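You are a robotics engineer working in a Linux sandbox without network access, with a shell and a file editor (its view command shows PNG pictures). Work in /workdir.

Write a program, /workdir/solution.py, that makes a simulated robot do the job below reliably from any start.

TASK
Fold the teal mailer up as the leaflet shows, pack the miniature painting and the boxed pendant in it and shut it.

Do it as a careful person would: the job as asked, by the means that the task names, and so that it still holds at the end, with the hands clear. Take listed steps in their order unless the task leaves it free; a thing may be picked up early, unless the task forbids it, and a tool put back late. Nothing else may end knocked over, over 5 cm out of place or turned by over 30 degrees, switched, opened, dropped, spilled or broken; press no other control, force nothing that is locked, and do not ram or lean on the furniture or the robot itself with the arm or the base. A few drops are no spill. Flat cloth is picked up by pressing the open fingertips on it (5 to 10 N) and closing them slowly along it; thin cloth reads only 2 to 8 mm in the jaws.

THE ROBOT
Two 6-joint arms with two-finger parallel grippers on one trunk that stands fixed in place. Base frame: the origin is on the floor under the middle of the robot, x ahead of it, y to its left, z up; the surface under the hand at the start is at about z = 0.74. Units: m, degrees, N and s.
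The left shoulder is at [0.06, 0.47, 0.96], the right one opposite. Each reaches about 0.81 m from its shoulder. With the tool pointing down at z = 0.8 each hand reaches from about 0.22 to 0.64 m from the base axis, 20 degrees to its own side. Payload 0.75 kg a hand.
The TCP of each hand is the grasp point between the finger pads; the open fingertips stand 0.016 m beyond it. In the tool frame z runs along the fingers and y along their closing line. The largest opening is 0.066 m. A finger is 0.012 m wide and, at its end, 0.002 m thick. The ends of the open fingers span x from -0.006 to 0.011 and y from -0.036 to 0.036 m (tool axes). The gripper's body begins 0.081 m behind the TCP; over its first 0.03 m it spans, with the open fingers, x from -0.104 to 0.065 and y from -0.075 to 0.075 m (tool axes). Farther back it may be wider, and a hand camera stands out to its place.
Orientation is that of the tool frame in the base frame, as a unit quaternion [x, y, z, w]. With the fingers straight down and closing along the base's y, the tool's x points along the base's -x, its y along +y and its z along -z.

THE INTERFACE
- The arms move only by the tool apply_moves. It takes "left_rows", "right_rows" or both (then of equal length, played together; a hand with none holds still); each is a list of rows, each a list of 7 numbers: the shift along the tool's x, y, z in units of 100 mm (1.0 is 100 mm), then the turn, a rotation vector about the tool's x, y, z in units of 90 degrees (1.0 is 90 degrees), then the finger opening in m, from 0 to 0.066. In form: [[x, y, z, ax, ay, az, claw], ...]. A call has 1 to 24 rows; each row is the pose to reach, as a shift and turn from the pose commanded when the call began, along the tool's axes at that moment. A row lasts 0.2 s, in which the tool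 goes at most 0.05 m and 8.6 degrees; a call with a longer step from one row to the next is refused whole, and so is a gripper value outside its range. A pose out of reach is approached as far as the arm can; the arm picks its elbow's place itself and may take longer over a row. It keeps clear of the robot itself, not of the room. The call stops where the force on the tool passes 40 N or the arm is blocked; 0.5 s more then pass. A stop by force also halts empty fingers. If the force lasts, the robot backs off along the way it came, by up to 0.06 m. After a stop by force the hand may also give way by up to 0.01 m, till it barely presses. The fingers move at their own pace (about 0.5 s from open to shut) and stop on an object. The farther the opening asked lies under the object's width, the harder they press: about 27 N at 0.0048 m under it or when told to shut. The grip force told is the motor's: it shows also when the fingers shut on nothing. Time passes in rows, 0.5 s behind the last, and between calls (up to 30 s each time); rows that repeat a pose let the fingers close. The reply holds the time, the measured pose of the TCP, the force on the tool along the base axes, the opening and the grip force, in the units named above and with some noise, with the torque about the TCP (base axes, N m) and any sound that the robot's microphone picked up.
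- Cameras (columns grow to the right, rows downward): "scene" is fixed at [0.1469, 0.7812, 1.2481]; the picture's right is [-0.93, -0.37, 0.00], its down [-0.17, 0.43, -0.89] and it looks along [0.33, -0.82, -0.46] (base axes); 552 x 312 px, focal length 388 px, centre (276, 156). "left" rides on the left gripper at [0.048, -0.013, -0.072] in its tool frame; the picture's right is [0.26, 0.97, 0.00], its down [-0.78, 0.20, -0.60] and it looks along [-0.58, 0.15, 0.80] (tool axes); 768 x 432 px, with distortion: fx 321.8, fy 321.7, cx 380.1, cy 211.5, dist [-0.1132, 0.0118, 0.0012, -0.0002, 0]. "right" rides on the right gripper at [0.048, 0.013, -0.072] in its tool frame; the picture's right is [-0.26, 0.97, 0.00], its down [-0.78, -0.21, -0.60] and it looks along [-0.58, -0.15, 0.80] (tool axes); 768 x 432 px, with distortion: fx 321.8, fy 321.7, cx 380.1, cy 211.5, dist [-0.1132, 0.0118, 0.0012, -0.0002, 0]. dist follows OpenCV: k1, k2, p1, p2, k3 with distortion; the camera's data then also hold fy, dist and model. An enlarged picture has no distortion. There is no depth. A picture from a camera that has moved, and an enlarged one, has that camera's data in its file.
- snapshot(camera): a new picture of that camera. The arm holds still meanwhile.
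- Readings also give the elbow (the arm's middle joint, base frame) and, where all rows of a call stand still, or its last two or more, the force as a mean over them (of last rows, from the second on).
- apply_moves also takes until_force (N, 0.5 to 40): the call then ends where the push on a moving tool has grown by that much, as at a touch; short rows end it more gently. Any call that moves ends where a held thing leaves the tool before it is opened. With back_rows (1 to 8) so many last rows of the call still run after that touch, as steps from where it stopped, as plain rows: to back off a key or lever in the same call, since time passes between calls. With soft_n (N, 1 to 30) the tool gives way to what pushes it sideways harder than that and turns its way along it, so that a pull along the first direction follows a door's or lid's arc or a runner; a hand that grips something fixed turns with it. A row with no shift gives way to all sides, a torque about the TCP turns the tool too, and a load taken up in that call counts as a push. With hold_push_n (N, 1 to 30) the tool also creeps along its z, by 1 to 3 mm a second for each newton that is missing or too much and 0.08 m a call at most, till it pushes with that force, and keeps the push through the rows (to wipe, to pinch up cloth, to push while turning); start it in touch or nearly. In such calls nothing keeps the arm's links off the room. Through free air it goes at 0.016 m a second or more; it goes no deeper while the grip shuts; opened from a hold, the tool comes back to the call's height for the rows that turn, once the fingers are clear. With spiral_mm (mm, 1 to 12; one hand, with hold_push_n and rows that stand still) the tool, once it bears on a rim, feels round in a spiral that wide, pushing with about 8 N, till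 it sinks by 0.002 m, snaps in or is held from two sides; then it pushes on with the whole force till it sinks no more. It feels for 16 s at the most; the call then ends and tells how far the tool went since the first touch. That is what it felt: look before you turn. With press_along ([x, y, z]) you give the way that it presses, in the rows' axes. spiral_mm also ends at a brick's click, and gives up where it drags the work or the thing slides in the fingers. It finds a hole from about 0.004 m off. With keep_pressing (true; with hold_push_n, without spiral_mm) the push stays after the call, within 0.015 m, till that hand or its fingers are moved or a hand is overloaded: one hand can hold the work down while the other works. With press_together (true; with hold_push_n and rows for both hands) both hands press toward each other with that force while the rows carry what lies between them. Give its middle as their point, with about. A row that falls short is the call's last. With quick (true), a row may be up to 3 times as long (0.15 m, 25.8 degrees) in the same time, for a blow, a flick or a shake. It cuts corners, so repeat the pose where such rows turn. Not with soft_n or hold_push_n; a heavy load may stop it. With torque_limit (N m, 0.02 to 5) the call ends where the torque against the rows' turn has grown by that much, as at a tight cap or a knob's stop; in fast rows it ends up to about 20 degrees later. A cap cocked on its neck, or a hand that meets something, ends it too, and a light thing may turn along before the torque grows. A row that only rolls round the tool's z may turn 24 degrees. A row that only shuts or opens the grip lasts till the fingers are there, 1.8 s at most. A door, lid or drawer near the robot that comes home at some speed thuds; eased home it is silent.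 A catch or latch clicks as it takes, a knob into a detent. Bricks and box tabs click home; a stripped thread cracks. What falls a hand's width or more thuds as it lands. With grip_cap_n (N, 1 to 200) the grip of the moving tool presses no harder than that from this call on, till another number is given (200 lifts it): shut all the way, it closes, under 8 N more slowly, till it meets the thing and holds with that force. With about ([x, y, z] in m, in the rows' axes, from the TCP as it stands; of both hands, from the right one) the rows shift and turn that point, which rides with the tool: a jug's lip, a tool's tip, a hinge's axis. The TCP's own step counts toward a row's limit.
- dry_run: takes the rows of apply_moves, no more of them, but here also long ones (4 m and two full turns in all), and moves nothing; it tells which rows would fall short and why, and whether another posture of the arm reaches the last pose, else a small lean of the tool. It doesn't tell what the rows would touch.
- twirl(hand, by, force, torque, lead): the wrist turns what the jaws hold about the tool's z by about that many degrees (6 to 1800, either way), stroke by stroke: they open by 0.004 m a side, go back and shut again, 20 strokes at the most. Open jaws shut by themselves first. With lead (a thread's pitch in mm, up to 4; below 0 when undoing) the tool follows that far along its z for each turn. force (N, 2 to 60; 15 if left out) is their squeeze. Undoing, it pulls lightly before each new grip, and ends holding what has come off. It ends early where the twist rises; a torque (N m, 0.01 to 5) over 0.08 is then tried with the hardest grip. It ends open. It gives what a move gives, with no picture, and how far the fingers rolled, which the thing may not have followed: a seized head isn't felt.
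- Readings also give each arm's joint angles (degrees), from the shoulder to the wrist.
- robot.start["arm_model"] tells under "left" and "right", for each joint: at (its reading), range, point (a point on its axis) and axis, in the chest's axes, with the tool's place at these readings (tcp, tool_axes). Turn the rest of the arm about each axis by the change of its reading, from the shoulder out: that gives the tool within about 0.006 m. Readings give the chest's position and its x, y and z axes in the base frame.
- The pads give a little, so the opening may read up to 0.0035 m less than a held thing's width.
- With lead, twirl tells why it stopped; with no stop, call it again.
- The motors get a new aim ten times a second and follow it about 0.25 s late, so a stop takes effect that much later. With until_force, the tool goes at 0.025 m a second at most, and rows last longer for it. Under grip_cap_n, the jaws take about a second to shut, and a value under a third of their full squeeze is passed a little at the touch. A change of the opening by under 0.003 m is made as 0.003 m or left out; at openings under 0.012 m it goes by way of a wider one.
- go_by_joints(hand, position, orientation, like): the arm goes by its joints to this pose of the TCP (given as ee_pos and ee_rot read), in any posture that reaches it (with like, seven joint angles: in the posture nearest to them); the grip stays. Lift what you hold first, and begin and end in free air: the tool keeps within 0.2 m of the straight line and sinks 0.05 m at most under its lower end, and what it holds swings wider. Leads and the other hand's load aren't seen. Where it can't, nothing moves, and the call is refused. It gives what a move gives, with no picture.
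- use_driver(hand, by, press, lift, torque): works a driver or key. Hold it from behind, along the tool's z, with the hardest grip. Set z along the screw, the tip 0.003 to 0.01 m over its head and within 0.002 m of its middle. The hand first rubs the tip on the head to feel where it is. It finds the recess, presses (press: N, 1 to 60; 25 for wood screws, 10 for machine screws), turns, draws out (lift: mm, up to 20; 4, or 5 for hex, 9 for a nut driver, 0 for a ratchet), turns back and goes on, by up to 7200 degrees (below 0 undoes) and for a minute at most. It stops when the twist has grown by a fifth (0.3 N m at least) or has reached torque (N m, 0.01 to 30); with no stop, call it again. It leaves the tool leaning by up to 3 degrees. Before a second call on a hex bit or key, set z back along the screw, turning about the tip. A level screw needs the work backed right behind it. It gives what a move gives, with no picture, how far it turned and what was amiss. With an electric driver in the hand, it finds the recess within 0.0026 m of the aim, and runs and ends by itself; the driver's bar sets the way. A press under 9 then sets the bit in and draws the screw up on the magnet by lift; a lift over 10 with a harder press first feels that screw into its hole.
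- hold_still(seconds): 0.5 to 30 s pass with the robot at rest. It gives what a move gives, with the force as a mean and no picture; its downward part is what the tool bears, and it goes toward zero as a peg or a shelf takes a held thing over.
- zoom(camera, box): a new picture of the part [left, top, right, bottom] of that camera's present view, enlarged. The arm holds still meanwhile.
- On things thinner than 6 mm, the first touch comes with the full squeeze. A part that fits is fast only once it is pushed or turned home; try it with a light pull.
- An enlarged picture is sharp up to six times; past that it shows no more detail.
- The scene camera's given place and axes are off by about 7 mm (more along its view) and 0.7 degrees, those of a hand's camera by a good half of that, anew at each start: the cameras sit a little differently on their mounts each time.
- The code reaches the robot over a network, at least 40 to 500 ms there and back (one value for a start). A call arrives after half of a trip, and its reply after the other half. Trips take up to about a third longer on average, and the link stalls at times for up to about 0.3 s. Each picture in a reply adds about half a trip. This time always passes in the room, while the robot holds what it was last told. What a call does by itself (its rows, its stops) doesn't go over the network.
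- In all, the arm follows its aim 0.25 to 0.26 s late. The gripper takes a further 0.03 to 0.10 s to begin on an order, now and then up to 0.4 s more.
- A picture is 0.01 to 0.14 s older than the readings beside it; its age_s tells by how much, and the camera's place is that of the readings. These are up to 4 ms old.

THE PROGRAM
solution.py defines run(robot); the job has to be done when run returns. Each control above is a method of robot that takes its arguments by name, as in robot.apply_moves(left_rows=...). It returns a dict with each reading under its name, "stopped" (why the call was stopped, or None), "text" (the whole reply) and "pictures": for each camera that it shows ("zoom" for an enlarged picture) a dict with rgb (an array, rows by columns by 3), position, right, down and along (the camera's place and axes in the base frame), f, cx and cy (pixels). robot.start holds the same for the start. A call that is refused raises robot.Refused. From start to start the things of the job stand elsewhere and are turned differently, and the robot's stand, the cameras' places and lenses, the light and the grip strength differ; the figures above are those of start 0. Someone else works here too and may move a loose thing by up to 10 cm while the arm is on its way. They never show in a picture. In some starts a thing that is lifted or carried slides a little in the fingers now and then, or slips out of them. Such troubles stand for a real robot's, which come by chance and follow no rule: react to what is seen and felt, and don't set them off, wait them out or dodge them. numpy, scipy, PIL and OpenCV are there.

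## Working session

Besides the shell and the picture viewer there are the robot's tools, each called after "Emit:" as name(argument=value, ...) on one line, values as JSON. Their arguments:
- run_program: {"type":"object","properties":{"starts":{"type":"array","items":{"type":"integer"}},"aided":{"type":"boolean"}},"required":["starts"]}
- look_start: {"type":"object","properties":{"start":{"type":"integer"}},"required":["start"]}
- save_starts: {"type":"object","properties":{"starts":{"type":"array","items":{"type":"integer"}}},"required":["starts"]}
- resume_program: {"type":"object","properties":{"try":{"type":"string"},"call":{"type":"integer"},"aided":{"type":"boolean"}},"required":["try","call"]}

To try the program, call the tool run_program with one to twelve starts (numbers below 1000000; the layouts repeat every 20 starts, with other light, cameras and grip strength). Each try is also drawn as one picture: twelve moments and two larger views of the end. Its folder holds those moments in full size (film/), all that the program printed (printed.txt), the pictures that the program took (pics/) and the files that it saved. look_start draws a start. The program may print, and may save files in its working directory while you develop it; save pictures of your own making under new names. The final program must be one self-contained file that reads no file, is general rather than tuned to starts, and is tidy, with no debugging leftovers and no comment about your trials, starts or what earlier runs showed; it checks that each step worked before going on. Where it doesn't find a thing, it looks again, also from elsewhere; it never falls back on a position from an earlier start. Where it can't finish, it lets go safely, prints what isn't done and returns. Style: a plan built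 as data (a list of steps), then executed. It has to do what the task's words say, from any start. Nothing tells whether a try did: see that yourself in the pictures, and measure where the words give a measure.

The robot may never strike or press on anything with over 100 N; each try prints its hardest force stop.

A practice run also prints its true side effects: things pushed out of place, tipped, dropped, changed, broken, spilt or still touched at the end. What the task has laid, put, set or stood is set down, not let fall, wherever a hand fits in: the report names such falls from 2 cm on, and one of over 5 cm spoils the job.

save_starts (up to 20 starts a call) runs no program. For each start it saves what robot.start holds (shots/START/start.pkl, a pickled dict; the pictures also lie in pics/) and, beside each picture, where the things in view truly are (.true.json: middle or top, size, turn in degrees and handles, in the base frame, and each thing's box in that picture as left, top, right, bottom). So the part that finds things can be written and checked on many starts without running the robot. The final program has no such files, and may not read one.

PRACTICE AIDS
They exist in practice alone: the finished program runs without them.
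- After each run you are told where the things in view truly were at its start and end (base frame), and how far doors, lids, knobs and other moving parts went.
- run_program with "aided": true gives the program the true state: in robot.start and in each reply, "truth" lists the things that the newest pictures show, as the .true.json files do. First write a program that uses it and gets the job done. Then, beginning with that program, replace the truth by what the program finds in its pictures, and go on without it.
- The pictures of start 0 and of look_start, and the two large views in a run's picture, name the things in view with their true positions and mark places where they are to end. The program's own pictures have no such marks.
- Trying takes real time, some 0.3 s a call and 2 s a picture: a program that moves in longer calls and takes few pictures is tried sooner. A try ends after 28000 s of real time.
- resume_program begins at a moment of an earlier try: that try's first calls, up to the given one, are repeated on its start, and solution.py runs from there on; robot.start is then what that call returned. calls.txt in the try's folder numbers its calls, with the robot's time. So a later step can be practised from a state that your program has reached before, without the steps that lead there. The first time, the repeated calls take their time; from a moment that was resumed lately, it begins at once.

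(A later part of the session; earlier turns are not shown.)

```bash
cd /workdir; cat dev/aid.py; cat dev/s4.py
```

```text
import pickle, os
np.set_printoptions(suppress=True, precision=4, linewidth=200)
DQ6={'left':np.radians([1.27,0.25,-0.45,-2.35,1.64,1.58]),'right':np.radians([1.89,0.75,-0.62,-4.5,-0.49,0.68])}
LOCAL=__name__=='sol'
class Box:
    m=1
    def __init__(s): s.centre=np.array([.35,0,TABLE]); s.yaw=-90; s.angle={}
    @property
    def axes(s): return yawed(s.yaw)*[s.m,1,1]
    def at(s,*p): return s.centre+s.along(*p)/1000
    def along(s,*v): return s.axes@np.array(v if len(v)==3 else v[0],float)
    def local(s,p): return s.axes.T@(p-s.centre)*1000
    def tool(s,az,back=0,aside=0,cam=1):
        """closing line along az; body leans `back` toward az and `aside` toward az+90; small camera toward az+90*cam"""
        x=np.array([0,cam,0.]); z=np.array([0,0,-1.])
        return s.axes@yawed(az)@turn([0,1,0],back)@turn([1,0,0],-aside)@np.c_[x,np.cross(z,x)*s.m,z]
    def lean(s,az,by,cam): return s.axes@turn(heading(az+90),by)@yawed(cam)@np.diag([1,-s.m,-1.])
class Job(Arms):
    def __init__(s,robot):
        s.log=[]; s.heard=''; s.calls=-1; s.box=Box(); s.truth={}; super().__init__(robot); s.holder=None; s.done=0
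        for h in s.hands.values(): h.offsets=DQ6[h.name]; h.restart(h.q)
        if s.reply['clock']>1 and not LOCAL:
            S=pickle.load(open('/workdir/state.pkl','rb')); [s.hands[k].__dict__.update(v) for k,v in S['hands'].items()]; s.box.__dict__.update(S['box']); s.holder=s.hands.get(S['holder']); s.done=S['done']; s.calls=S['calls']-1; s.truth=S['truth']; s.take(s.reply)
        s.see()
    def take(s,r):
        super().take(r); s.calls+=1; s.truth.update({t['name'].replace('teal mailer ',''):t for t in r.get('truth',[])})
        extra=[x for x in r['text'].split('\n') if x and not x.startswith(('left_','right_','chest','clock','stops so far')) and 'joints allow' not in x]
        s.heard+=' '.join(x for x in extra if x.startswith('heard'))
        if extra and 'times; it has' not in extra[0]: print('NOTE',extra)
        s.log.append({k:v for k,v in r.items() if k!='pictures'})
    def mark(s,done):
        s.done=done; pickle.dump(dict(hands={k:h.__dict__ for k,h in s.hands.items()},box=s.box.__dict__,holder=s.holder and s.holder.side,done=done,calls=s.calls,truth=s.truth),open(f'state{done}.pkl','wb')); pickle.dump(s.log,open('log.pkl','wb')); print(f'== step {done} done, call {s.calls}, t {s.reply["clock"]:.0f}',s.angles())
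    def see(s):
        m=s.truth['teal mailer']; s.box.centre=np.array([*m['centre'][:2],TABLE]); s.box.yaw=m['yaw']; s.box.angle={n:t['now'] for n,t in s.truth.items() if 'now' in t}
    def now(s,n): return s.truth[n]['now']
    def angles(s,only=None):
        T=s.truth; m=T['teal mailer']
        return f"{np.round(np.array(m['centre'][:2])*1000)} y{m.get('yaw'):.0f} t{m.get('tilt')} "+' '.join(f"{''.join(w[0] for w in n.split())}={t['now']:.0f}" for n,t in sorted(T.items()) if 'now' in t and abs(t['now'])>1.5 and (only is None or any(o in n for o in only)))
    def rep(s,h,tag='',only=None):
        B=s.box; print('  ',tag,'aim',B.local(h.aim()).round(),'err',(B.local(h.tip())-B.local(h.aim())).round(1),'g',round(h.opening*1000),'push',(B.axes.T@h.push).round(1),'felt',(B.axes.T@h.felt).round(),s.angles(only))
    def chk(s,t,d=0):
        if LOCAL:
            s.robot.report(t)
            if d: s.robot.draw(t)
    def pic(s,cam='scene',box=None):
        s.calls+=1
        r=s.robot.zoom(camera=cam,box=box) if box else s.robot.snapshot(camera=cam); s.truth.update({t['name'].replace('teal mailer ',''):t for t in r.get('truth',[])})
    def snap(s,tag):
        if LOCAL: return
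        P=s.reply.get('pictures',{}); out=dict(q={k:h.q for k,h in s.hands.items()},opening={k:h.opening for k,h in s.hands.items()},pics={}); T={}
        for cam in ('scene','left','right'):
            s.calls+=1; r=s.robot.zoom(camera=cam,box=[170,60,450,260]) if cam=='scene' else s.robot.snapshot(camera=cam)
            out['pics'][cam]=next(iter(r['pictures'].values())); T.update({t['name'].replace('teal mailer ',''):t for t in r.get('truth',[])})
        s.truth.update(T); out['truth']=dict(s.truth); out['fresh']=list(T); pickle.dump(out,open(f'snap{tag}.pkl','wb'))
def rim(hinge, axis, point, deg):
    return hinge + turn(axis, deg) @ (np.array(point, float) - hinge)

class Work(Job):
    def press(self, hand, x, y, R, force=22, high=60):
        B = self.box; hand.finger = 0
        self.fly((hand, B.at(x, y, high), R, 0.0))
        self.fly((hand, B.at(x, y, 12)))
        self.go(hand, (B.at(x, y, 3),), speed=0.005)
        self.go(hand, (None, None, None, [0, 0, -force]), rest=1)
        self.holder = hand
    def unpress(self, rise=0.07):
        hand = self.holder; self.holder = None
        self.go(hand, (None,), (hand.aim() - hand.goal[1][:, 2] * rise,))
    def braced(self, hand, *stops, share=0.7, **k):
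        rows = hand.path(stops, **k); H = self.holder
        if H is None: return self.play({hand: rows})
        self.play({hand: rows, H: [(H.aim(), H.goal[1], H.gap, np.r_[-share * r[3][:2], H.push[2]]) for r in rows]})
    def catch(self, hand, edge, az, R, push, over=True):
        B = self.box; out = heading(az); edge = np.array([*edge, 0.]); hand.finger = int(np.sign(R[:, 1] @ B.along(out)))
        if over: self.fly((hand, B.at(edge + 7 * out + [0, 0, 40]), R, OPEN))
        self.fly((hand, B.at(edge + 7 * out + [0, 0, 6])))
        self.go(hand, (B.at(edge + 7 * out + [0, 0, -1]), None, None, [0, 0, -3]), speed=0.003)
        self.braced(hand, (B.at(edge + [0, 0, -1]), None, None, B.along(push) * min(1, 5 / np.linalg.norm(push)) + [0, 0, -3]), (None, None, None, B.along(push) + [0, 0, -4]))
    def drag(self, x, y, yaw):
        B = self.box; L, R = self.hands[-1], self.hands[1]
        for k in range(2):
            self.see(); c0, y0 = B.centre.copy(), B.yaw
            if np.hypot(x - c0[0], y - c0[1]) < 0.006 and abs(yaw - y0) < 2.5: break
            spots = {h: np.array([118. * h.side, 0, 3]) for h in (L, R)}
            T = {h: yawed(-90 - y0) @ B.tool(90 - 90 * h.side, 20, 0, -h.side) for h in spots}
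            for z in (60, 12): self.fly(*[(h, B.at(p + [0, 0, z]), T[h], 0.0) for h, p in spots.items()])
            self.play({h: h.path([(B.at(p),), (None, None, None, [0, 0, -12])], 0.005, rest=1) for h, p in spots.items()})
            def at(p, t): return c0 + (np.array([x, y, TABLE]) - c0) * t + yawed(y0 + (yaw - y0) * t) @ p / 1000
            def ff(p, t): d = at(p, t) - at(p, t - .01); return d / np.linalg.norm(d) * 5.3 + [0, 0, -12]
            self.play({h: h.path([(at(p, t), None, None, ff(p, t)) for t in np.linspace(0, 1, 6)] + [(None, None, None, [0, 0, -12])], 0.012) for h, p in spots.items()})
            for h in spots: self.rep(h, 'drag')
            self.play({h: h.path([(None,), (h.aim() + [0, 0, .06],)]) for h in spots}); self.chk('drag')
        self.see()
    def sweep(self, hand, stop, angles, name, gain=0.6):
        extra = np.zeros(3); out = ''
        for a in angles:
            p, R, gap, push = stop(a)
            self.braced(hand, (p, R, gap, push + extra), speed=0.006)
            m = hand.missing_push(); extra = np.clip(extra + gain * m, -10, 10)
            out += f" | {a:.0f}>{self.now(name):.0f} {(yawed(self.box.yaw).T@(hand.push-m))[1:].round(1)} e{(self.box.local(hand.tip())-self.box.local(hand.aim()))[1:].round()}"
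        print(out)
    def front1(self):
        B = self.box; L, R = self.hands[-1], self.hands[1]; hinge, axis = np.array([0, -51.4, 1.5]), [-1, 0, 0]
        self.fly((R, B.at(120, -40, 120), B.tool(270, 0, 0, -1), OPEN))
        self.press(L, -6, 22, B.lean(131, 36, 5)); self.rep(L, 'hold'); self.chk('hold'); self.see()
        way = heading(100)
        self.catch(R, (32, -110.3), 270, B.tool(270, 4, 0, -1), 13 * way); self.rep(R, 'caught'); self.chk('catch', 1)
        for a in (8, 16, 22, 28):
            self.braced(R, (B.at(rim(hinge, axis, [32, -110.3, -1], a)), None, None, B.along(way) * np.interp(a, [20, 40], [13, 10])), speed=0.004); self.rep(R, a)
        self.braced(R, (B.at(rim(hinge, axis, [32, -110.3, -1], 20)),), (B.at(32, -120, 12),), speed=0.005); self.chk('pass 1')
    def front2(self):
        B = self.box; L, R = self.hands[-1], self.hands[1]; hinge, axis = np.array([0, -51.4, 1.5]), [-1, 0, 0]
        self.see(); a0 = B.angle['front wall']
        if a0 < 6: raise Trouble('no set')
        self.go(R, (B.at(32, -118, 3),), speed=0.005)
        edge = lambda a: rim(hinge, axis, [32, -110.3, 0], a)
        over = edge(a0)[2] - 3
        def stop(a):
            p = edge(a) - [0, 0, over] if a < 90 else rim(hinge, axis, [32, -51.4 - 57 + over, 0], a)
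            h = np.interp(a, [a0, a0 + 10, 45, 60, 90, 150], [2, 6, 6, 5, 4.5, 2])
            return B.at(p), B.tool(270, np.interp(a, [60, 90], [4, 0]), np.interp(a, [45, 100], [0, 20]), -1), np.interp(a, [80, 110], [OPEN, .03]), B.along(0, h, 0)
        for a in np.arange(a0, 56, 10): self.braced(R, stop(a), speed=0.005); self.rep(R, round(a))
        self.sweep(R, stop, list(range(65, 140, 10)) + [141, 144], 'front wall'); self.dwell(6); self.rep(R, 'top'); self.chk('top', 1)
        self.braced(R, *[stop(a)[:3] for a in (130, 110, 90, 75)], speed=0.01); self.go(R, (R.aim() + B.along(0, -.01, .05),)); self.chk('back')
    def dwell(self, t): self.take(self.robot.hold_still(seconds=t))
    def wing_stop(self, a, h, over=15):
        B = self.box; hinge, axis = np.array([0, 51.6, 1.5]), [1, 0, 0]
        p = rim(hinge, axis, [97, 196.8, 0], a) - [0, 0, over] if a < 90 else rim(hinge, axis, [97, 196.8 - over, 0], a)
        return B.at(p), B.tool(np.interp(a, [10, 70], [70, 90]), np.interp(a, [0, 25, 50, 90], [6, 10, 10, 0]), -np.interp(a, [20, 90], [12, 25]), 1), OPEN, B.along(heading(np.interp(a, [20, 70], [248, 262]))) * h
    def back1(self):
        B = self.box; L, R = self.hands[-1], self.hands[1]; hinge, axis = np.array([0, 51.6, 1.5]), [1, 0, 0]
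        self.unpress(); self.see()
        self.fly((R, B.at(160, 0, 150)))
        self.press(L, -2, -4, B.lean(220, 4, 124), high=80); self.rep(L, 'hold'); self.chk('hold'); self.see()
        way = heading(248); self.fly((R, B.at(150, 170, 90), B.tool(70, 6, -12, 1), OPEN))
        self.catch(R, (95, 197.5), 70, B.tool(70, 6, -12, 1), 9 * way); self.rep(R, 'caught'); self.chk('catch', 1)
        for a in (8, 16, 22, 28):
            self.braced(R, (B.at(rim(hinge, axis, [95, 197.5, -1], a)), None, None, B.along(way) * 9), speed=0.006); self.rep(R, a)
        self.dwell(2); self.rep(R, 'dwell')
        self.braced(R, (B.at(rim(hinge, axis, [95, 197.5, -1], 14)), None, None, B.along(way) * 4), (B.at(100, 206, 25),), speed=0.008); self.rep(R, 'off'); self.chk('pass 1')
    def back2(self):
        B = self.box; L, R = self.hands[-1], self.hands[1]
        self.see(); a0 = B.angle['back wall'] + .6 * B.angle['lid']; over = min(15, 147 * sin(a0))
        self.catch(R, (97, 196.8), 70, B.tool(70, 6, -12, 1), 4 * heading(248), over=False); self.rep(R, 'caught')
        for a in np.r_[15, 25:80:10]: self.braced(R, self.wing_stop(a, np.interp(a, [15, 30, 45, 75], [5, 5, 3, 1.5]), np.interp(a, [45, 65], [over, 15])), speed=0.008); self.rep(R, round(a))
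        self.chk('up', 1)
        self.braced(R, *[self.wing_stop(a, 0) for a in (60, 45, 33)], speed=0.015); self.rep(R, 'off')
    def back3(self):
        B = self.box; L, R = self.hands[-1], self.hands[1]
        self.unpress(0.09); self.see()
        self.fly((L, B.at(-122, -12, 100), B.lean(168, 39, 43)))
        self.press(L, -122, -12, B.lean(168, 39, 43), high=50); self.rep(L, 'hold'); self.chk('hold'); self.see()
        for a in list(range(45, 140, 14)) + [138, 144, 150]: self.braced(R, self.wing_stop(a, np.interp(a, [45, 60, 120, 145], [1, 1.3, 1, .5])), speed=0.012); self.rep(R, round(a))
        self.dwell(6); self.chk('top', 1)
        self.braced(R, *[self.wing_stop(a, 0) for a in (130, 115, 100, 88, 78)], speed=0.015); self.go(R, (R.aim() + B.along(.05, 0, .04),)); self.chk('back')
    def ear(self, side, front):
        B = self.box; B.m = side; H = self.hands[side]; H.finger = 0; self.see(); sg = -1 if front else 1
        name = f"{HAND_OF[side]} {'front' if front else 'back'} ear"; phi = B.angle['front wall' if front else 'back wall']
        A, Z = np.array([[(25, 47, -11), (-25, 49, -117)], [(-20, 44, -79), (3, 43, -160)]][front], float)
        u = np.array([0, sg * cos(phi), sin(phi)]); n = np.array([0, -sg * sin(phi), cos(phi)]); X = np.array([1., 0, 0])
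        def stop(a, off=0, force=0):
            out = sin(a) * X - cos(a) * n
            p = np.array([85, 51.5 * sg, 1.5]) + 15 * u + 37 * (cos(a) * X + sin(a) * n) + out * (off + np.interp(a, [0, 40, 80, 152], [[6, 4, 4, 6], [8, 5, 4, 6]][front]))
            return B.at(p), B.lean(*(A + (Z - A) * min(a, 152) / 152)), 0.0, -B.along(out) * force
        p, R, *_ = stop(0, 9)
        self.fly((H, B.at(200, 0, 110), R, 0.0)); self.fly((H, p + B.along(.045, .002 * sg, .035))); self.fly((H, p)); self.rep(H, 'at', [name]); self.chk('at')
        self.go(H, stop(0, 0, 1), *[stop(a, 0, 2) for a in range(15, 76, 15)], speed=0.008); self.rep(H, 75, [name])
        self.go(H, *[stop(a, 0, 1.8) for a in range(90, 151, 15)], stop(154, 0, 1.8), speed=0.008); self.rep(H, 154, [name, 'wall']); self.chk('top', front)
        self.dwell(6); self.pic(HAND_OF[side]); self.rep(H, 'dwell', [name])
        self.go(H, *[stop(a, 2) for a in (130, 110, 90)], stop(80, 5), (B.at(150, 10 * sg, 70),), speed=0.015); self.chk('out'); self.pic(HAND_OF[side])
    def hold(self, side):
        """the hand other than `side` holds the base"""
        B = self.box; B.m = side; H = self.hands[-side]
        old = self.holder
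        if old: self.unpress(0.09)
        self.fly((self.hands[side], B.at(230, -10, 130)))
        self.see(); R = B.lean(215, 10, 91)
        self.fly((H, B.at(-190, -15, 130), R, 0.0)); self.fly((H, B.at(-56, -14, 90)))
        self.press(H, -46, -10, R, high=70); self.rep(H, 'hold'); self.chk('hold', 1)
    def side1(self, side):
        B = self.box; B.m = side; H = self.hands[side]; self.see(); hinge, axis = np.array([149, 0, 1.5]), [0, -1, 0]; N = [HAND_OF[side] + w for w in (' outer', ' wall top', ' inner')]
        R = B.tool(0, 7, -6, -1); way = heading(182)
        self.fly((H, B.at(215, -20, 100), R, OPEN))
        self.catch(H, (211, -26), 0, R, 9 * way); self.rep(H, 'caught', N); self.chk('catch')
        for a in (10, 20, 30, 40, 50):
            self.braced(H, (B.at(rim(hinge, axis, [211, -26, -1], a)), None, None, B.along(way) * np.interp(a, [25, 50], [9, 5])), speed=0.005); self.rep(H, a, N)
        self.chk('lifted', 1)
        self.braced(H, (B.at(rim(hinge, axis, [211, -26, -1], 30)), None, None, B.along(way) * 1), (B.at(222, -26, 25),), (B.at(235, -26, 60),), speed=0.01); self.chk('pass 1')
    def side2(self, side):
        B = self.box; B.m = side; H = self.hands[side]; self.see(); hinge, axis = np.array([88.3, 0, 1.5]), [0, -1, 0]; N = [HAND_OF[side] + w for w in (' outer', ' wall top', ' inner')]
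        Y = -4; T = lambda lean: B.tool(0, lean, -5, -1)
        H.finger = -int(np.sign(T(0)[:, 1] @ B.along(1, 0, 0)))
        self.fly((H, B.at(240, Y, 60), T(36), 0.0)); self.fly((H, B.at(230, Y, 16))); self.fly((H, B.at(224, Y, 6))); self.chk('low')
        def stop(a, r, lean, f): return B.at(rim(hinge, axis, [88.3 + r, Y, -1], a)), T(lean), 0.0, B.along(-1, 0, .3) * f
        self.braced(H, (B.at(207, Y, 6), None, None, B.along(-1, 0, 0)), speed=0.005); self.rep(H, 'under', N)
        for a, r, lean in ((10, 116, 38), (20, 113, 42), (40, 110, 45), (60, 104, 45), (75, 92, 42), (88, 80, 38)):
            self.braced(H, stop(a, r, lean, 2), speed=0.01); self.rep(H, a, N)
        self.chk('up', 1)
    def straighten(self, side, front):
        B = self.box; B.m = side; H = self.hands[side]; H.finger = 0; self.see(); sg = -1 if front else 1
        if front:
            self.fly((H, B.at(190, -30, 90), B.lean(-20, 44, -79), 0.0)); self.fly((H, B.at(135, -85, 50))); self.fly((H, B.at(76, -82, 28))); self.chk('at')
            self.go(H, (B.at(76, -59, 28), None, None, B.along(0, 2, 0)), speed=0.006, rest=1); self.rep(H, 'pushed', ['t wall', 'k wall']); self.chk('pushed', 1)
            self.go(H, (B.at(76, -80, 28),), (B.at(150, -85, 60),), speed=0.015); self.chk('out')
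        else:
            p, R, *_ = self.wing_stop(62, 0); H.finger = int(np.sign(R[:, 1] @ B.along(0, 1, 0)))
            self.fly((H, B.at(200, 60, 130), R, OPEN)); self.fly((H, p + B.along(.05, 0, .02))); self.fly((H, p)); self.chk('at')
            self.go(H, self.wing_stop(78, .3), self.wing_stop(91, .5), speed=0.012, rest=1); self.rep(H, 'pushed', ['t wall', 'k wall']); self.chk('pushed', 1)
            self.go(H, self.wing_stop(75, 0), (self.wing_stop(75, 0)[0] + B.along(.06, 0, .03),), speed=0.02); self.chk('out')
    def side3(self, side):
        B = self.box; B.m = side; H = self.hands[side]; N = [HAND_OF[side] + w for w in (' outer', ' wall top', ' inner')] + ['t wall', 'k wall']
        Y = -4; T = lambda lean: B.tool(0, lean, -np.interp(lean, [5, 30], [23, 3]), -1)
        def stop(psi, r, lean, f, gap=None):
            d = np.array([-sin(psi), 0, cos(psi)]); out = np.array([cos(psi), 0, sin(psi)]); top = np.clip(psi - 30, psi / 3, 90)
            p = np.array([88.3, Y, 60.4]) + 7 * np.array([-sin(top), 0, cos(top)]) + r * d + 2.5 * out
            if gap is None: gap = min(OPEN, (90.5 - p[0]) / cos(lean) / 1000)
            return B.at(p), T(lean), gap, -B.along(out) * f
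        for k in ((35, 12, 36, 5, .012), (50, 10, 33, 8, .018), (70, 10, 28, 9, .024), (90, 11, 24, 9), (105, 13, 21, 8), (118, 17, 18, 6), (133, 30, 12, 3.5), (145, 42, 6, 2), (152, 50, 1, 1)):
            self.braced(H, stop(*k), speed=0.006); self.rep(H, k[0], N)
            if k[0] in (90, 152): self.chk(k[0], 1)
            if k[0] == 133: old = self.holder; self.unpress(0.09); self.fly((old, B.at(-200, -20, 130)))
        H.finger *= -1
    def seat(self, side):
        B = self.box; B.m = side; H = self.hands[side]; N = [HAND_OF[side] + w for w in (' outer', ' wall top', ' inner')] + ['t wall', 'k wall']
        Y = -4; R = B.tool(0, 0, -23, -1); outer = int(np.sign(R[:, 1] @ B.along(1, 0, 0)))
        for attempt in range(3):
            if attempt:
                H.finger = 0; self.see(); self.fly((H, B.at(85, -25, 80), R, .04)); self.go(H, (B.at(85, -8, 45),), (B.at(85, Y, 14),), speed=0.015)
            H.finger = outer; self.heard = ''
            for k in range(6):
                self.go(H, (B.at(90, Y, 11 - min(k, 2)), R, 0.0), rest=3); self.rep(H, 'squeezed', N)
                if H.opening < .012: break
                self.go(H, (None, None, H.opening + .004), rest=1); self.rep(H, 'eased', N)
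            else: raise Trouble('jam')
            p = H.tip(); p[2] = max(p[2] - .006, TABLE + .008)
            self.go(H, (p, None, None, [0, 0, -10]), speed=0.002, rest=3, grip_cap_n=9); self.rep(H, 'slid', N)
            H.finger = 0; H.gap = .009; H.goal = (H.pose()[0], H.goal[1])
            self.go(H, (None, None, 0.02), (None, None, .04), rest=1, grip_cap_n=200); self.rep(H, 'opened', N)
            self.chk('pre'); self.go(H, (B.at(86, -8, 45),), (B.at(88, -25, 80),), speed=0.015); self.see(); self.chk('up')
            self.fly((H, B.at(88, -20, 80), B.tool(90, -22, 0, 1), 0.0)); self.fly((H, B.at(83, -5, 76)))
            self.go(H, (B.at(83, -4, 64),), speed=0.004); self.rep(H, 'on', N)
            self.go(H, (None, None, None, [0, 0, -17]), rest=2); self.rep(H, 17, N)
            self.go(H, (None,), (H.aim() + B.along(0.005, -.02, .03),)); self.chk('seated')
            if 'click' in self.heard or LOCAL and attempt: return
        raise Trouble('no click')
    def wing(self, side):
        B = self.box; B.m = side; H = self.hands[side]; G = self.hands[-side]; N = ['lid']; self.see()
        self.fly((H, B.at(230, 0, 170)))
        R = B.tool(0, 0, -17, 1); G.finger = 0
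        self.fly((G, B.at(-130, -40, 150), R, 0.05)); self.fly((G, B.at(-9, -24, 90))); self.fly((G, B.at(-9, -3, 12)))
        self.go(G, (B.at(-9, 0, 3),), speed=0.005); self.go(G, (None, None, None, [0, 0, -24]), rest=1); self.holder = G; self.rep(G, 'hold', N); self.chk('hold'); self.see()
        yl = 51.6 + 58.8 * cos(B.angle['back wall']) + 52 * cos(B.angle['back wall'] + B.angle['lid'])
        R = B.tool(90, 0, -72, 1); H.finger = -int(np.sign(R[:, 1] @ B.along(0, 1, 0)))
        def stop(a, f=3., r=44):
            out = np.array([sin(a), cos(a), 0]); flex = np.interp(a, [0, 15, 90, 120], [0, -7, 0, 2]) * f / 3
            p = np.array([77.2 + r * cos(a), yl + flex - r * sin(a) + np.interp(a, [0, 20, 60, 90], [4, 2, 2, 0]), 112]) + 1.5 * out
            return B.at(p), R, min(OPEN, (yl + np.interp(a, [90, 120], [25, 4]) - p[1]) / 1000), -B.along(out * [1, a < 90, 1]) * f
        self.fly((H, B.at(170, yl + 14, 125), R, OPEN)); self.fly((H, B.at(119, yl + 14, 112))); self.chk('at')
        for a in (0, 15, 35, 55, 75, 95, 115, 135): self.braced(H, stop(a), speed=0.008); self.rep(H, a, N)
        self.chk('135', 1)
        gap = 3 + 52 * sin(23)
        self.go(H, (B.at(24, yl + 2 - gap, 112), None, gap / 1000), speed=0.008); self.rep(H, 'pinched', N)
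        self.go(H, (B.at(26, yl - 6, 112), None, 0.007), speed=0.005, rest=6); self.rep(H, 'pinched', N); self.chk('pinched', 1)
        self.go(H, (B.at(26, yl - 26, 112), None, .04), (B.at(28, yl - 40, 112), None, OPEN), speed=0.006); self.go(H, (B.at(58, yl - 57, 112),), speed=0.006); self.rep(H, 'free', N)
        self.go(H, (B.at(130, yl - 57, 125),)); self.rep(H, 'off', N); self.chk('off')
        self.go(G, (None,), (B.at(-9, -24, 90),), (B.at(-60, -50, 150),)); self.holder = None; self.chk('out')
    def pack(self, side, name, x):
        B = self.box; B.m = 1; H = self.hands[side]; H.finger = 0; self.see(); t = self.truth[name]
        self.fly((self.hands[-side], B.at(-230 * side, -10, 170)))
        R = B.tool(0, 0, -19, 1); c = np.array([*t['centre'][:2], TABLE + .006])
        options = [yawed(t['yaw'] - B.yaw + k) @ R for k in (0, 180)]
        P = min(options, key=lambda P: abs(inverse(side, c - P @ TIP, P)[5] - inverse(side, B.at(x, 0, 30), R)[5]))
        self.fly((H, c + [0, 0, .1], P, OPEN)); self.fly((H, c + [0, 0, .03])); self.go(H, (c,), speed=0.008)
        H.squeeze = 0.008; self.go(H, (None, None, 0.051), rest=2); self.rep(H, 'grip', ['x']); self.chk('grip')
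        self.go(H, (c + [0, 0, .09],), speed=0.02); self.fly((H, B.at(x * 2 + 60 * side, -70, 110), R)); self.fly((H, B.at(x, -30, 95))); self.fly((H, B.at(x, -4, 78))); self.chk('over')
        self.go(H, (B.at(x, -3, 50),), (B.at(x, 3, 20),), speed=0.015); self.go(H, (B.at(x, 3, 9),), speed=0.004, rest=1); self.rep(H, 'down', ['x']); self.chk('down', 1)
        H.squeeze = 0; self.go(H, (None, None, 0.058), rest=2)
        self.go(H, (B.at(x, 0, 35),), (B.at(x, -25, 95),), (B.at(x + 60 * side, -50, 140),), speed=0.02); self.chk('out'); t = self.truth[name]; print(B.local(np.array(t['centre'])), t['yaw'] - B.yaw)
    def track(self, H, stops, N, gain=0.7, speed=0.008):
        extra = np.zeros(3)
        for tag, (p, R, gap, push) in stops:
            self.braced(H, (p, R, gap, push + extra), speed=speed, share=.4); self.rep(H, tag, N); extra = np.clip(extra + gain * H.missing_push(), -4, 4)
            if np.linalg.norm(H.tip() - H.aim()) > .016: raise Trouble('blocked')
    def tuck(self, side):
        B = self.box; B.m = side; H, G = self.hands[side], self.hands[-side]; self.see(); N = ['lid', 'tuck']
        R = B.tool(180, 45, 5, 1); G.finger = H.finger = 0; P = B.tool(90, 0, -22, -1)
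        self.fly((G, B.at(-130, -20, 110), R, 0.0), (H, B.at(150, 20, 250), P, .03)); self.fly((G, B.at(-84, -20, 74)))
        self.go(G, (B.at(-84, -20, 63),), speed=0.004); self.go(G, (None, None, None, [0, 0, -18]), rest=1); self.holder = G; self.rep(G, 'hold', N); self.chk('hold'); self.see()
        bw, lid = B.angle['back wall'], B.angle['back wall'] + B.angle['lid']
        hinge = np.array([0, 51.6 + 58.8 * cos(bw), 1.5 + 58.8 * sin(bw)])
        def stop(a, r, gap, down=0):
            tilt = lid - 90 + min(5, a / 3); T = turn([1, 0, 0], a + tilt)
            return B.at(hinge + turn([1, 0, 0], tilt) @ [0, 0, 99.5] + T @ [5 + (r - 22) * .4, 0, r]), B.axes @ T @ B.axes.T @ P, gap, np.array([0, 0, -down])
        self.fly((H, *stop(0, 75, .03)[:3])); self.fly((H, *stop(0, 22, .03)[:3])); self.chk('at')
        H.squeeze = 0.004; self.go(H, stop(0, 22, .003), rest=3); self.rep(H, 'grip', N)
        for b in (30, 60, 87): self.go(H, *[stop(a, 22, .003, 4) for a in (b - 20, b - 10, b)]); self.rep(H, b, N)
        self.chk('rolled', 1); self.dwell(3)
        self.go(H, *[stop(a, 22, .003, 2) for a in (77, 67, 57)], stop(47, 22, .003)); H.squeeze = 0
        self.go(H, stop(47, 22, .02), rest=1); self.go(H, stop(47, 75, .02)); self.rep(H, 'off', N); self.chk('off')
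    def wedge(self, a, t, lean, slack=0, f=0, r=44):
        B = self.box; bw = B.angle['back wall']; hinge = np.array([2, 51.6 + 58.8 * cos(bw), 1.5 + 58.8 * sin(bw)])
        u = lambda a: np.array([0, -sin(a), cos(a)]); n = lambda a: np.array([0, cos(a), sin(a)])
        arm = r * u(a + t) + 1.5 * n(a + t); gap = (1.5 - arm @ n(a)) / cos(a - lean)
        return B.at(hinge + 99.5 * u(a) + arm), B.tool(90, -lean, -15, -1), min(OPEN, (gap + slack) / 1000), B.along(0, np.interp(a, [5, 19], [.15, -.05]), -1) * f
    def tuck2(self, side):
        B = self.box; B.m = side; H = self.hands[side]; self.see(); N = ['lid', 'tuck']; a0, t0 = B.angle['back wall'] + B.angle['lid'] - 90, B.angle['tuck flap']
        p, R, *_ = self.wedge(a0, t0, 0); H.finger = -int(np.sign(R[:, 1] @ B.along(0, 1, 0)))
        self.fly((H, p + B.along(0.01, 0, .05), R, OPEN)); self.fly((H, p + [0, 0, .008])); self.chk('at')
        self.track(H, [(k[:2], self.wedge(*k)) for k in ((2, 60, 0, 30, 1.5), (3, 80, 0, 15, 4), (5, 98, 0, 4, 5), (8, 108, 2, 0, 5))], N)
    def shut(self, side):
        B = self.box; B.m = side; H = self.hands[side]; N = ['lid', 'tuck']; bw = B.angle['back wall']; hinge = np.array([2, 51.6 + 58.8 * cos(bw), 1.5 + 58.8 * sin(bw)])
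        u = lambda a: np.array([0, -sin(a), cos(a)]); n = lambda a: np.array([0, cos(a), sin(a)])
        self.track(H, [(k[:2], self.wedge(*k)) for k in ((16, 107, 6, 0, 5), (25, 106, 10, 0, 5), (35, 106, 15, 0, 5), (45, 107, 20, 0, 5), (54, 108, 25, 0, 5, 43), (60, 108, 27, 0, 5, 42), (68, 108, 27, 0, 5, 39))], N); self.chk('entry', 1); self.snap('entry')
        p = H.aim() - H.finger * H.goal[1][:, 1] * H.gap; H.finger *= -1; s0 = (B.local(p) - hinge) @ u(68)
        on = lambda a, s, lean, f: (B.at(hinge + s * u(a) + 1.5 * n(a)), B.tool(90, -lean, -15, -1), OPEN, -B.along(n(a)) * f)
        self.track(H, [(k[0], on(*k)) for k in ((70, s0, 20, 3),)], N, speed=0.005); G = self.holder; self.holder = None
        self.go(G, (None,), (G.aim() + B.along(-.06, 0, .05),)); self.rep(H, 'alone', N)
        self.track(H, [(k[0], on(*k)) for k in ((77, s0, 8, 4), (85, s0, 4, 5), (90, s0, 2, 6))], N, speed=0.005)
        self.go(H, on(91, s0, 2, 10)); self.dwell(5); self.rep(H, 'pressed', N)
        self.chk('shut', 1); self.go(H, (None,), (H.aim() + [0, 0, .08],), speed=0.01); self.dwell(3); self.rep(H, 'off')
PLAN = [('drag', 0.355, 0.0, -90), ('front1',), ('front2',), ('back1',), ('back2',), ('back3',),
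        ('ear', 1, 0), ('ear', 1, 1), ('hold', -1), ('ear', -1, 0), ('ear', -1, 1), ('straighten', -1, 1), ('straighten', -1, 0), ('side1', -1), ('side2', -1), ('side3', -1), ('seat', -1),
        ('hold', 1), ('side1', 1), ('side2', 1), ('side3', 1), ('seat', 1), ('wing', 1), ('wing', -1), ('pack', -1, 'miniature painting', -31), ('pack', 1, 'boxed pendant', 31), ('tuck', 1), ('tuck2', 1), ('shut', 1)]
UPTO = 29
def run(robot):
    w = Work(robot)
    try:
        if LOCAL and os.environ.get('FROM'): w.done = int(os.environ['FROM']); w.see(); exec(os.environ.get('PRE', ''))
        for i, (name, *args) in enumerate(PLAN[:int(os.environ.get('TO', UPTO))]):
            if i >= w.done: getattr(w, name)(*args); i < 22 or w.snap(f'{i + 1}'); w.mark(i + 1)
    except Trouble as e: print('TROUBLE', e); w.mark(99)
```

Emit:
resume_program(try="044_start6", call=345, aided=true)

```text
start 6: the program ran to its end; ended at 687 s after 49 calls; force stops 0; side effects: mailer left roll is still touched; picture: runs/045_start6/film.png
truly, at the start (base frame, m): teal mailer middle [0.35, -0.008, 0.741], turned -108.0 degrees; miniature painting middle [0.365, 0.304, 0.748], turned -84.0 degrees; teal mailer inside top [0.354, -0.009, 0.743], turned -108.0 degrees; boxed pendant middle [0.338, -0.267, 0.749], turned -91.0 degrees; teal mailer right wall top middle [0.303, -0.152, 0.741], turned to -0.0 degrees (shut 90.0, open 0.0); teal mailer right outer wall middle [0.314, -0.12, 0.741], turned to -0.0 degrees (shut 90.0, open 0.0); teal mailer right inner wall middle [0.293, -0.182, 0.741], turned to -0.0 degrees (shut 90.0, open 0.0); teal mailer right back ear middle [0.392, -0.135, 0.741], turned to 0.0 degrees (shut 90.0, open 0.0); teal mailer right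 front ear middle [0.241, -0.085, 0.741], turned to -0.0 degrees (shut 90.0, open 0.0); teal mailer right lid wing middle [0.472, -0.152, 0.741], turned to 0.0 degrees (shut 90.0, open 0.0); teal mailer back wall middle [0.428, -0.034, 0.741], turned to -0.0 degrees (shut 90.0, open 0.0); teal mailer left front ear middle [0.308, 0.119, 0.741], turned to -0.0 degrees (shut 90.0, open 0.0); teal mailer front wall middle [0.274, 0.017, 0.741], turned to 0.0 degrees (shut 90.0, open 0.0); teal mailer left wall top middle [0.398, 0.135, 0.741], turned to -0.0 degrees (shut 90.0, open 0.0); teal mailer left inner wall middle [0.408, 0.165, 0.741], turned to -0.0 degrees (shut 90.0, open 0.0); teal mailer left outer wall middle [0.387, 0.104, 0.741], turned to -0.0 degrees (shut 90.0, open 0.0)
truly, at the end (base frame, m): teal mailer middle [0.37, 0.083, 0.768], turned -96.0 degrees; teal mailer left wall top middle [0.377, 0.146, 0.85], turned to 93.3 degrees (shut 90.0, open 0.0); teal mailer left outer wall middle [0.378, 0.158, 0.823], turned to 89.5 degrees (shut 90.0, open 0.0); teal mailer left front ear middle [0.348, 0.158, 0.821], turned to 89.4 degrees (shut 90.0, open 0.0); teal mailer left inner wall middle [0.377, 0.151, 0.821], turned to 86.0 degrees (shut 90.0, open 0.0); teal mailer lid middle [0.369, 0.065, 0.822], turned to 91.5 degrees (shut 90.0, open 0.0); teal mailer right wall top middle [0.36, -0.016, 0.798], turned to 91.7 degrees (shut 90.0, open 0.0); teal mailer tuck flap middle [0.321, 0.079, 0.795], turned to 88.1 degrees (shut 90.0, open 0.0); teal mailer front wall middle [0.317, 0.079, 0.796], turned to 89.3 degrees (shut 90.0, open 0.0); teal mailer right lid wing middle [0.363, 0.0, 0.779], turned to 94.3 degrees (shut 90.0, open 0.0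); teal mailer back wall middle [0.42, 0.068, 0.796], turned to 91.1 degrees (shut 90.0, open 0.0); teal mailer right inner wall middle [0.361, -0.004, 0.772], turned to 87.6 degrees (shut 90.0, open 0.0); teal mailer right front ear middle [0.331, -0.004, 0.769], turned to 89.4 degrees (shut 90.0, open 0.0); teal mailer right outer wall middle [0.36, -0.01, 0.77], turned to 89.5 degrees (shut 90.0, open 0.0)
truly, parts that move: teal mailer right wall top turns from 90 (shut) to 0 (open) degrees: -0 at the start, -0 to 98.3 on the way, 91.7 at the end; teal mailer right outer wall turns from 90 (shut) to 0 (open) degrees: -0 at the start, -0 to 90.4 on the way, 89.5 at the end; teal mailer right inner wall turns from 90 (shut) to 0 (open) degrees: -0 at the start, -0.1 to 109.6 on the way, 87.6 at the end; teal mailer right back ear turns from 90 (shut) to 0 (open) degrees: 0 at the start, 0 to 90.4 on the way, 89.5 at the end; teal mailer right front ear turns from 90 (shut) to 0 (open) degrees: -0 at the start, -0 to 90.2 on the way, 89.4 at the end; teal mailer right lid wing turns from 90 (shut) to 0 (open) degrees: 0 at the start, 0 to 172 on the way, 94.3 at the end; teal mailer back wall turns from 90 (shut) to 0 (open) degrees: -0 at the start, -0 to 91.3 on the way, 91.1 at the end; teal mailer left front ear turns from 90 (shut) to 0 (open) degrees: -0 at the start, -0 to 90.1 on the way, 89.4 at the end
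 [1.  1.4 0.1] g 43 push [-2.4  1.8 -5.3] felt [-8.  6.  2.] [368.  -1.] y-94 t0 llw=94 l=9 rlw=94 tf=111
== step 28 done, call 372, t 658 [368.  -1.] y-94 t0 bw=90 fw=90 lbe=90 lfe=90 liw=85 llw=94 low=90 lwt=94 l=9 rbe=89 rfe=89 riw=88 rlw=94 row=90 rwt=92 tf=111
   (16, 107) aim [  2. -13. 133.] err [ 1.1  1.  -0.9] g 43 push [ 0. -0. -5.] felt [-11.   7.   2.] [368.  -1.] y-94 t0 llw=94 l=14 rlw=94 tf=112
   (25, 106) aim [  2. -24. 123.] err [1.7 0.4 0.8] g 47 push [-0.3 -0.3 -4.6] felt [-9.  7.  2.] [368.  -1.] y-94 t0 llw=94 l=22 rlw=94 tf=109
   (35, 106) aim [  2. -34. 109.] err [ 0.4  0.6 -0.7] g 47 push [-2.3  0.6 -6. ] felt [-8.  5.  3.] [368.  -1.] y-94 t0 llw=94 l=33 rlw=94 tf=111
   (45, 107) aim [  2. -41.  93.] err [-0.6 -2.8 -0. ] g 47 push [-2.   0.3 -5.4] felt [-5.  3.  2.] [368.  -1.] y-94 t0 llw=94 l=45 rlw=94 tf=108
   (54, 108) aim [  2. -43.  78.] err [-1.3 -4.8 -3.9] g 48 push [-2.8  1.2 -6. ] felt [-0. -2.  6.] [368.  -1.] y-94 t0 llw=94 l=58 rlw=94 tf=107
   (60, 108) aim [  2. -45.  69.] err [-1.6 -3.6 -0.9] g 49 push [-0.9  1.1 -3.1] felt [-2. -3.  6.] [368.  -1.] y-94 t0 llw=94 l=61 rlw=94 tf=108
   (68, 108) aim [  2. -45.  59.] err [-1.6 -4.   0.1] g 52 push [-0.4  1.5 -2.4] felt [-1. -3.  7.] [368.  -1.] y-94 t0 llw=94 l=68 rlw=94 tf=107
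   70 aim [ 2.  1. 80.] err [ 0.3  2.9 -0.4] g 66 push [ 0.  -1.  -2.8] felt [-0.  3. -1.] [368.  -1.] y-94 t0 llw=94 l=68 rlw=94 tf=104
   alone aim [ 2.  1. 80.] err [-1.4 -1.1 -0.4] g 66 push [ 0.  -1.  -2.8] felt [-1.  0. -1.] [366.  78.] y-96 t16 llw=94 l=79 rlw=94 tf=99
   77 aim [ 2. -1. 74.] err [-1.2 -3.9 -1.3] g 66 push [ 0.  -0.9 -3.9] felt [ 7. -4.  4.] [367.  79.] y-96 t16 llw=94 l=82 rlw=94 tf=96
   85 aim [ 2. -3. 67.] err [-1.4 -2.  -1.6] g 66 push [ 0.1  0.2 -4.5] felt [ 7. -5.  5.] [367.  79.] y-96 t16 llw=94 l=92 rlw=94 tf=88
   90 aim [ 2. -3. 62.] err [-2.2 -2.   1.2] g 66 push [ 1.6  0.2 -3.9] felt [ 8. -6.  8.] [370.  81.] y-96 t17 llw=94 l=92 rlw=94 tf=88
   pressed aim [ 2. -3. 61.] err [-3.6 -0.8  1.6] g 66 push [  0.    0.2 -10. ] felt [ 2. -2. 14.] [370.  82.] y-96 t17 llw=94 l=92 rlw=94 tf=88
   off aim [  2.  -3. 141.] err [1.3 2.9 0.3] g 66 push [0. 0. 0.] felt [-3.  1. -5.] [370.  82.] y-96 t18 bw=91 fw=89 lbe=90 lfe=89 liw=86 llw=94 low=90 lwt=93 l=92 rbe=90 rfe=89 riw=88 rlw=94 row=90 rwt=92 tf=88
== step 29 done, call 394, t 686 [370.  83.] y-96 t18 bw=91 fw=89 lbe=90 lfe=89 liw=86 llw=94 low=90 lwt=93 l=92 rbe=90 rfe=89 riw=88 rlw=94 row=90 rwt=92 tf=88
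```

View /workdir/runs/045_start6/film.png

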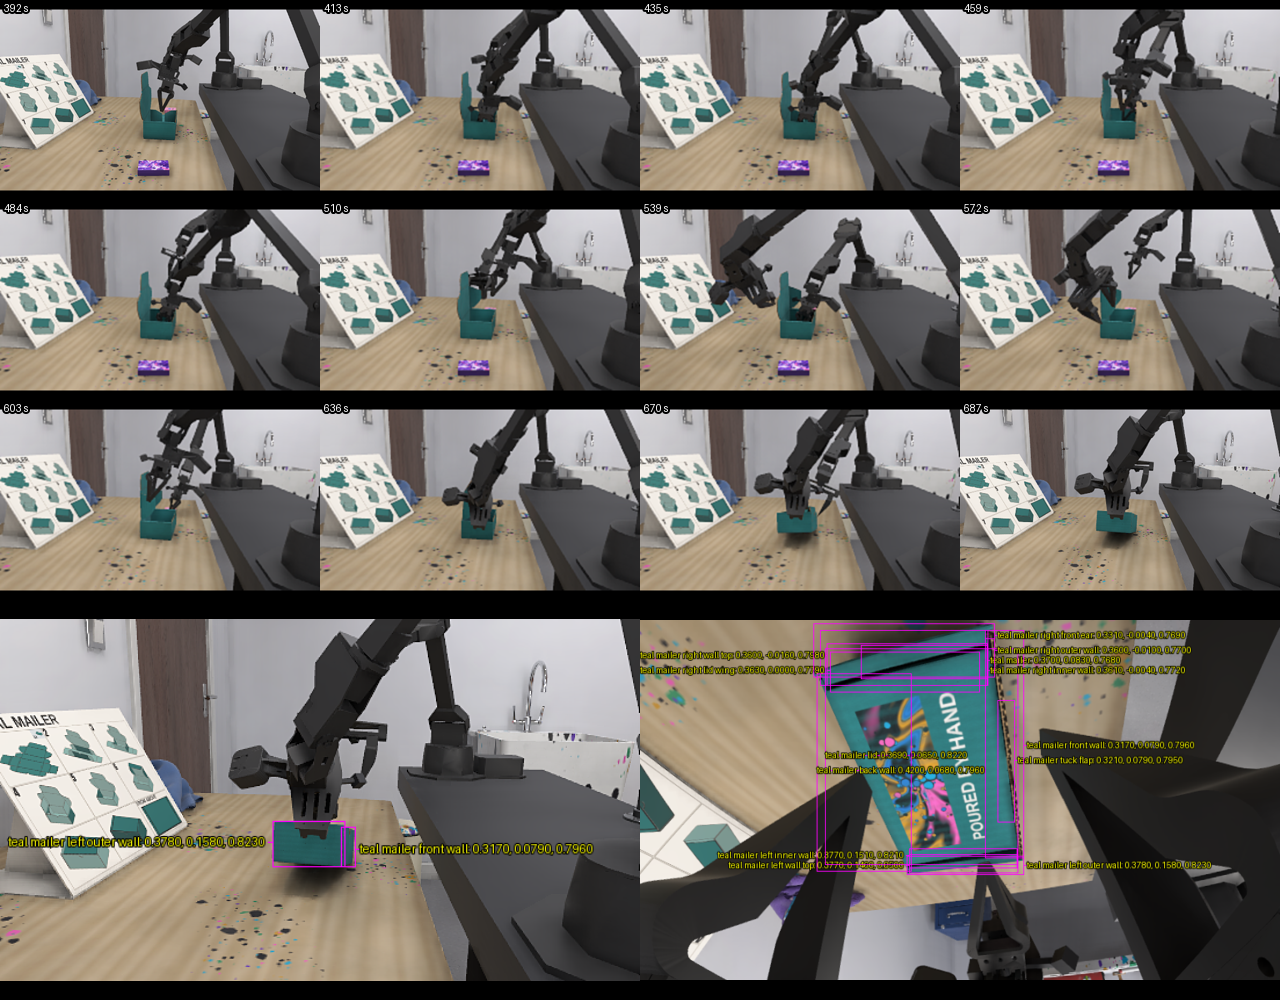

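```bash
cd /workdir; cat runs/045_start6/printed.txt | head -30; ls runs/045_start6 runs/045_start6/film; tail -52 runs/045_start6/calls.txt | cut -c1-160
```

```text
NOTE ['taken']
NOTE ['taken']
   hold aim [-84. -20.  63.] err [ 1.3  1.3 -1.6] g 0 push [  0.   0. -18.] felt [-2. -3. 18.] [368.  -1.] y-94 t0 llw=94 rlw=94
   grip aim [  5.  54. 182.] err [-0.4  0.7 -0.7] g 2 push [0. 0. 0.] felt [-1.  2.  5.] [368.  -1.] y-94 t0 llw=94 rlw=94
   30 aim [  5.  33. 178.] err [-1.6 -0.9  1. ] g 2 push [ 0.  0. -4.] felt [-8.  1.  2.] [368.  -1.] y-94 t0 llw=94 l=5 rlw=94 tf=27
   60 aim [  5.  25. 169.] err [-2.1  0.6  0.6] g 2 push [ 0.  0. -4.] felt [ 0. -0.  7.] [368.  -1.] y-94 t0 llw=94 l=3 rlw=94 tf=61
   87 aim [  5.  23. 159.] err [-2.3  2.5 -0.2] g 2 push [ 0.  0. -4.] felt [ 9. -4.  7.] [368.  -1.] y-94 t0 llw=94 l=2 rlw=94 tf=89
   off aim [ 26. -13. 207.] err [-2.4  2.8 -3. ] g 20 push [0. 0. 0.] felt [-7.  3. -3.] [368.  -1.] y-94 t0 llw=94 rlw=94 tf=50
== step 27 done, call 363, t 647 [368.  -1.] y-94 t0 bw=90 fw=90 lbe=90 lfe=90 liw=85 llw=94 low=90 lwt=94 rbe=89 rfe=89 riw=88 rlw=94 row=90 rwt=92 tf=50
   (2, 60) aim [  2.  10. 182.] err [ 0.6 -0.3  0. ] g 66 push [ 0.   0.2 -1.5] felt [-13.  10.   2.] [368.  -1.] y-94 t0 llw=94 l=3 rlw=94 tf=60
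   (3, 80) aim [  2.   3. 167.] err [ 1.1 -0.3 -1.3] g 59 push [-0.7  1.  -4.2] felt [-9.  7.  1.] [368.  -1.] y-94 t0 llw=94 l=5 rlw=94 tf=81
   (5, 98) aim [  2.  -0. 151.] err [0.9 0.3 0.2] g 49 push [-1.6  1.6 -4.9] felt [-10.   8.   3.] [368.  -1.] y-94 t0 llw=94 l=7 rlw=94 tf=98
   (8, 108) aim [  2.  -2. 141.] err [1.  1.4 0.1] g 43 push [-2.4  1.8 -5.3] felt [-8.  6.  2.] [368.  -1.] y-94 t0 llw=94 l=9 rlw=94 tf=111
== step 28 done, call 372, t 658 [368.  -1.] y-94 t0 bw=90 fw=90 lbe=90 lfe=90 liw=85 llw=94 low=90 lwt=94 l=9 rbe=89 rfe=89 riw=88 rlw=94 row=90 rwt=92 tf=111
   (16, 107) aim [  2. -13. 133.] err [ 1.1  1.  -0.9] g 43 push [ 0. -0. -5.] felt [-11.   7.   2.] [368.  -1.] y-94 t0 llw=94 l=14 rlw=94 tf=112
   (25, 106) aim [  2. -24. 123.] err [1.7 0.4 0.8] g 47 push [-0.3 -0.3 -4.6] felt [-9.  7.  2.] [368.  -1.] y-94 t0 llw=94 l=22 rlw=94 tf=109
   (35, 106) aim [  2. -34. 109.] err [ 0.4  0.6 -0.7] g 47 push [-2.3  0.6 -6. ] felt [-8.  5.  3.] [368.  -1.] y-94 t0 llw=94 l=33 rlw=94 tf=111
   (45, 107) aim [  2. -41.  93.] err [-0.6 -2.8 -0. ] g 47 push [-2.   0.3 -5.4] felt [-5.  3.  2.] [368.  -1.] y-94 t0 llw=94 l=45 rlw=94 tf=108
   (54, 108) aim [  2. -43.  78.] err [-1.3 -4.8 -3.9] g 48 push [-2.8  1.2 -6. ] felt [-0. -2.  6.] [368.  -1.] y-94 t0 llw=94 l=58 rlw=94 tf=107
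   (60, 108) aim [  2. -45.  69.] err [-1.6 -3.6 -0.9] g 49 push [-0.9  1.1 -3.1] felt [-2. -3.  6.] [368.  -1.] y-94 t0 llw=94 l=61 rlw=94 tf=108
   (68, 108) aim [  2. -45.  59.] err [-1.6 -4.   0.1] g 52 push [-0.4  1.5 -2.4] felt [-1. -3.  7.] [368.  -1.] y-94 t0 llw=94 l=68 rlw=94 tf=107
   70 aim [ 2.  1. 80.] err [ 0.3  2.9 -0.4] g 66 push [ 0.  -1.  -2.8] felt [-0.  3. -1.] [368.  -1.] y-94 t0 llw=94 l=68 rlw=94 tf=104
   alone aim [ 2.  1. 80.] err [-1.4 -1.1 -0.4] g 66 push [ 0.  -1.  -2.8] felt [-1.  0. -1.] [366.  78.] y-96 t16 llw=94 l=79 rlw=94 tf=99
   77 aim [ 2. -1. 74.] err [-1.2 -3.9 -1.3] g 66 push [ 0.  -0.9 -3.9] felt [ 7. -4.  4.] [367.  79.] y-96 t16 llw=94 l=82 rlw=94 tf=96
   85 aim [ 2. -3. 67.] err [-1.4 -2.  -1.6] g 66 push [ 0.1  0.2 -4.5] felt [ 7. -5.  5.] [367.  79.] y-96 t16 llw=94 l=92 rlw=94 tf=88
   90 aim [ 2. -3. 62.] err [-2.2 -2.   1.2] g 66 push [ 1.6  0.2 -3.9] felt [ 8. -6.  8.] [370.  81.] y-96 t17 llw=94 l=92 rlw=94 tf=88
   pressed aim [ 2. -3. 61.] err [-3.6 -0.8  1.6] g 66 push [  0.    0.2 -10. ] felt [ 2. -2. 14.] [370.  82.] y-96 t17 llw=94 l=92 rlw=94 tf=88
   off aim [  2.  -3. 141.] err [1.3 2.9 0.3] g 66 push [0. 0. 0.] felt [-3.  1. -5.] [370.  82.] y-96 t18 bw=91 fw=89 lbe=90 lfe=89 liw=86 llw=94 low=90 lwt=93 l=92 rbe=90 rfe=89 riw=88 rlw=94 row=90 rwt=92 tf=88
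== step 29 done, call 394, t 686 [370.  83.] y-96 t18 bw=91 fw=89 lbe=90 lfe=89 liw=86 llw=94 low=90 lwt=93 l=92 rbe=90 rfe=89 riw=88 rlw=94 row=90 rwt=92 tf=88
runs/045_start6:
calls.txt
film
film.png
log.pkl
pics
printed.txt
snap27.pkl
snap28.pkl
snap29.pkl
snapentry.pkl
solution.py
state27.pkl
state28.pkl
state29.pkl

runs/045_start6/film:
00_392s.png
01_413s.png
02_435s.png
03_459s.png
04_484s.png
05_510s.png
06_539s.png
07_572s.png
08_603s.png
09_636s.png
10_670s.png
11_687s.png
343 617.3 s zoom
344 617.5 s snapshot
345 617.6 s snapshot
346 623.1 s apply_moves
347 625.9 s apply_moves
348 626.9 s apply_moves
349 628.1 s apply_moves
350 629.7 s apply_moves
351 631.3 s apply_moves
352 632.3 s apply_moves
353 633.7 s apply_moves
354 635.7 s apply_moves
355 637.5 s apply_moves
356 639.3 s apply_moves
357 642.9 s hold_still
358 645.1 s apply_moves
359 646.3 s apply_moves
360 647.3 s apply_moves
361 647.4 s zoom
362 647.6 s snapshot
363 647.7 s snapshot
364 651.2 s apply_moves
365 652.2 s apply_moves
366 653.4 s apply_moves
367 655.1 s apply_moves
368 656.1 s apply_moves
369 657.6 s apply_moves
370 657.7 s zoom
371 657.9 s snapshot
372 658.0 s snapshot
373 659.3 s apply_moves
374 660.3 s apply_moves
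375 661.5 s apply_moves
376 662.7 s apply_moves
377 664.2 s apply_moves
378 665.7 s apply_moves
379 666.7 s apply_moves
380 666.9 s zoom
381 667.0 s snapshot
382 667.2 s snapshot
383 668.2 s apply_moves
384 670.2 s apply_moves
385 671.5 s apply_moves
386 672.5 s apply_moves
387 673.5 s apply_moves
388 674.5 s apply_moves
389 680.1 s hold_still
390 682.7 s apply_moves
391 686.3 s hold_still
392 686.4 s zoom
393 686.6 s snapshot
394 686.7 s snapshot
```

```bash
cd /workdir; ls runs/045_start6/pics | tail -30; python3 - <<'E'
import pickle,cv2,numpy as np
ims=[]
for t in ('entry','29'):
    S=pickle.load(open(f'runs/045_start6/snap{t}.pkl','rb'))
    ims.append(np.hstack([cv2.resize(S['pics'][c]['rgb'],(640,360)) for c in ('scene','left','right')]))
cv2.imwrite('tmp/m.png',np.vstack(ims)[:,:,::-1])
E
```

```text
404_right.json
404_right.png
421_zoom.json
421_zoom.png
422_left.json
422_left.png
423_right.json
423_right.png
430_zoom.json
430_zoom.png
431_left.json
431_left.png
432_right.json
432_right.png
440_zoom.json
440_zoom.png
441_left.json
441_left.png
442_right.json
442_right.png
453_zoom.json
453_zoom.png
454_left.json
454_left.png
455_right.json
455_right.png
```

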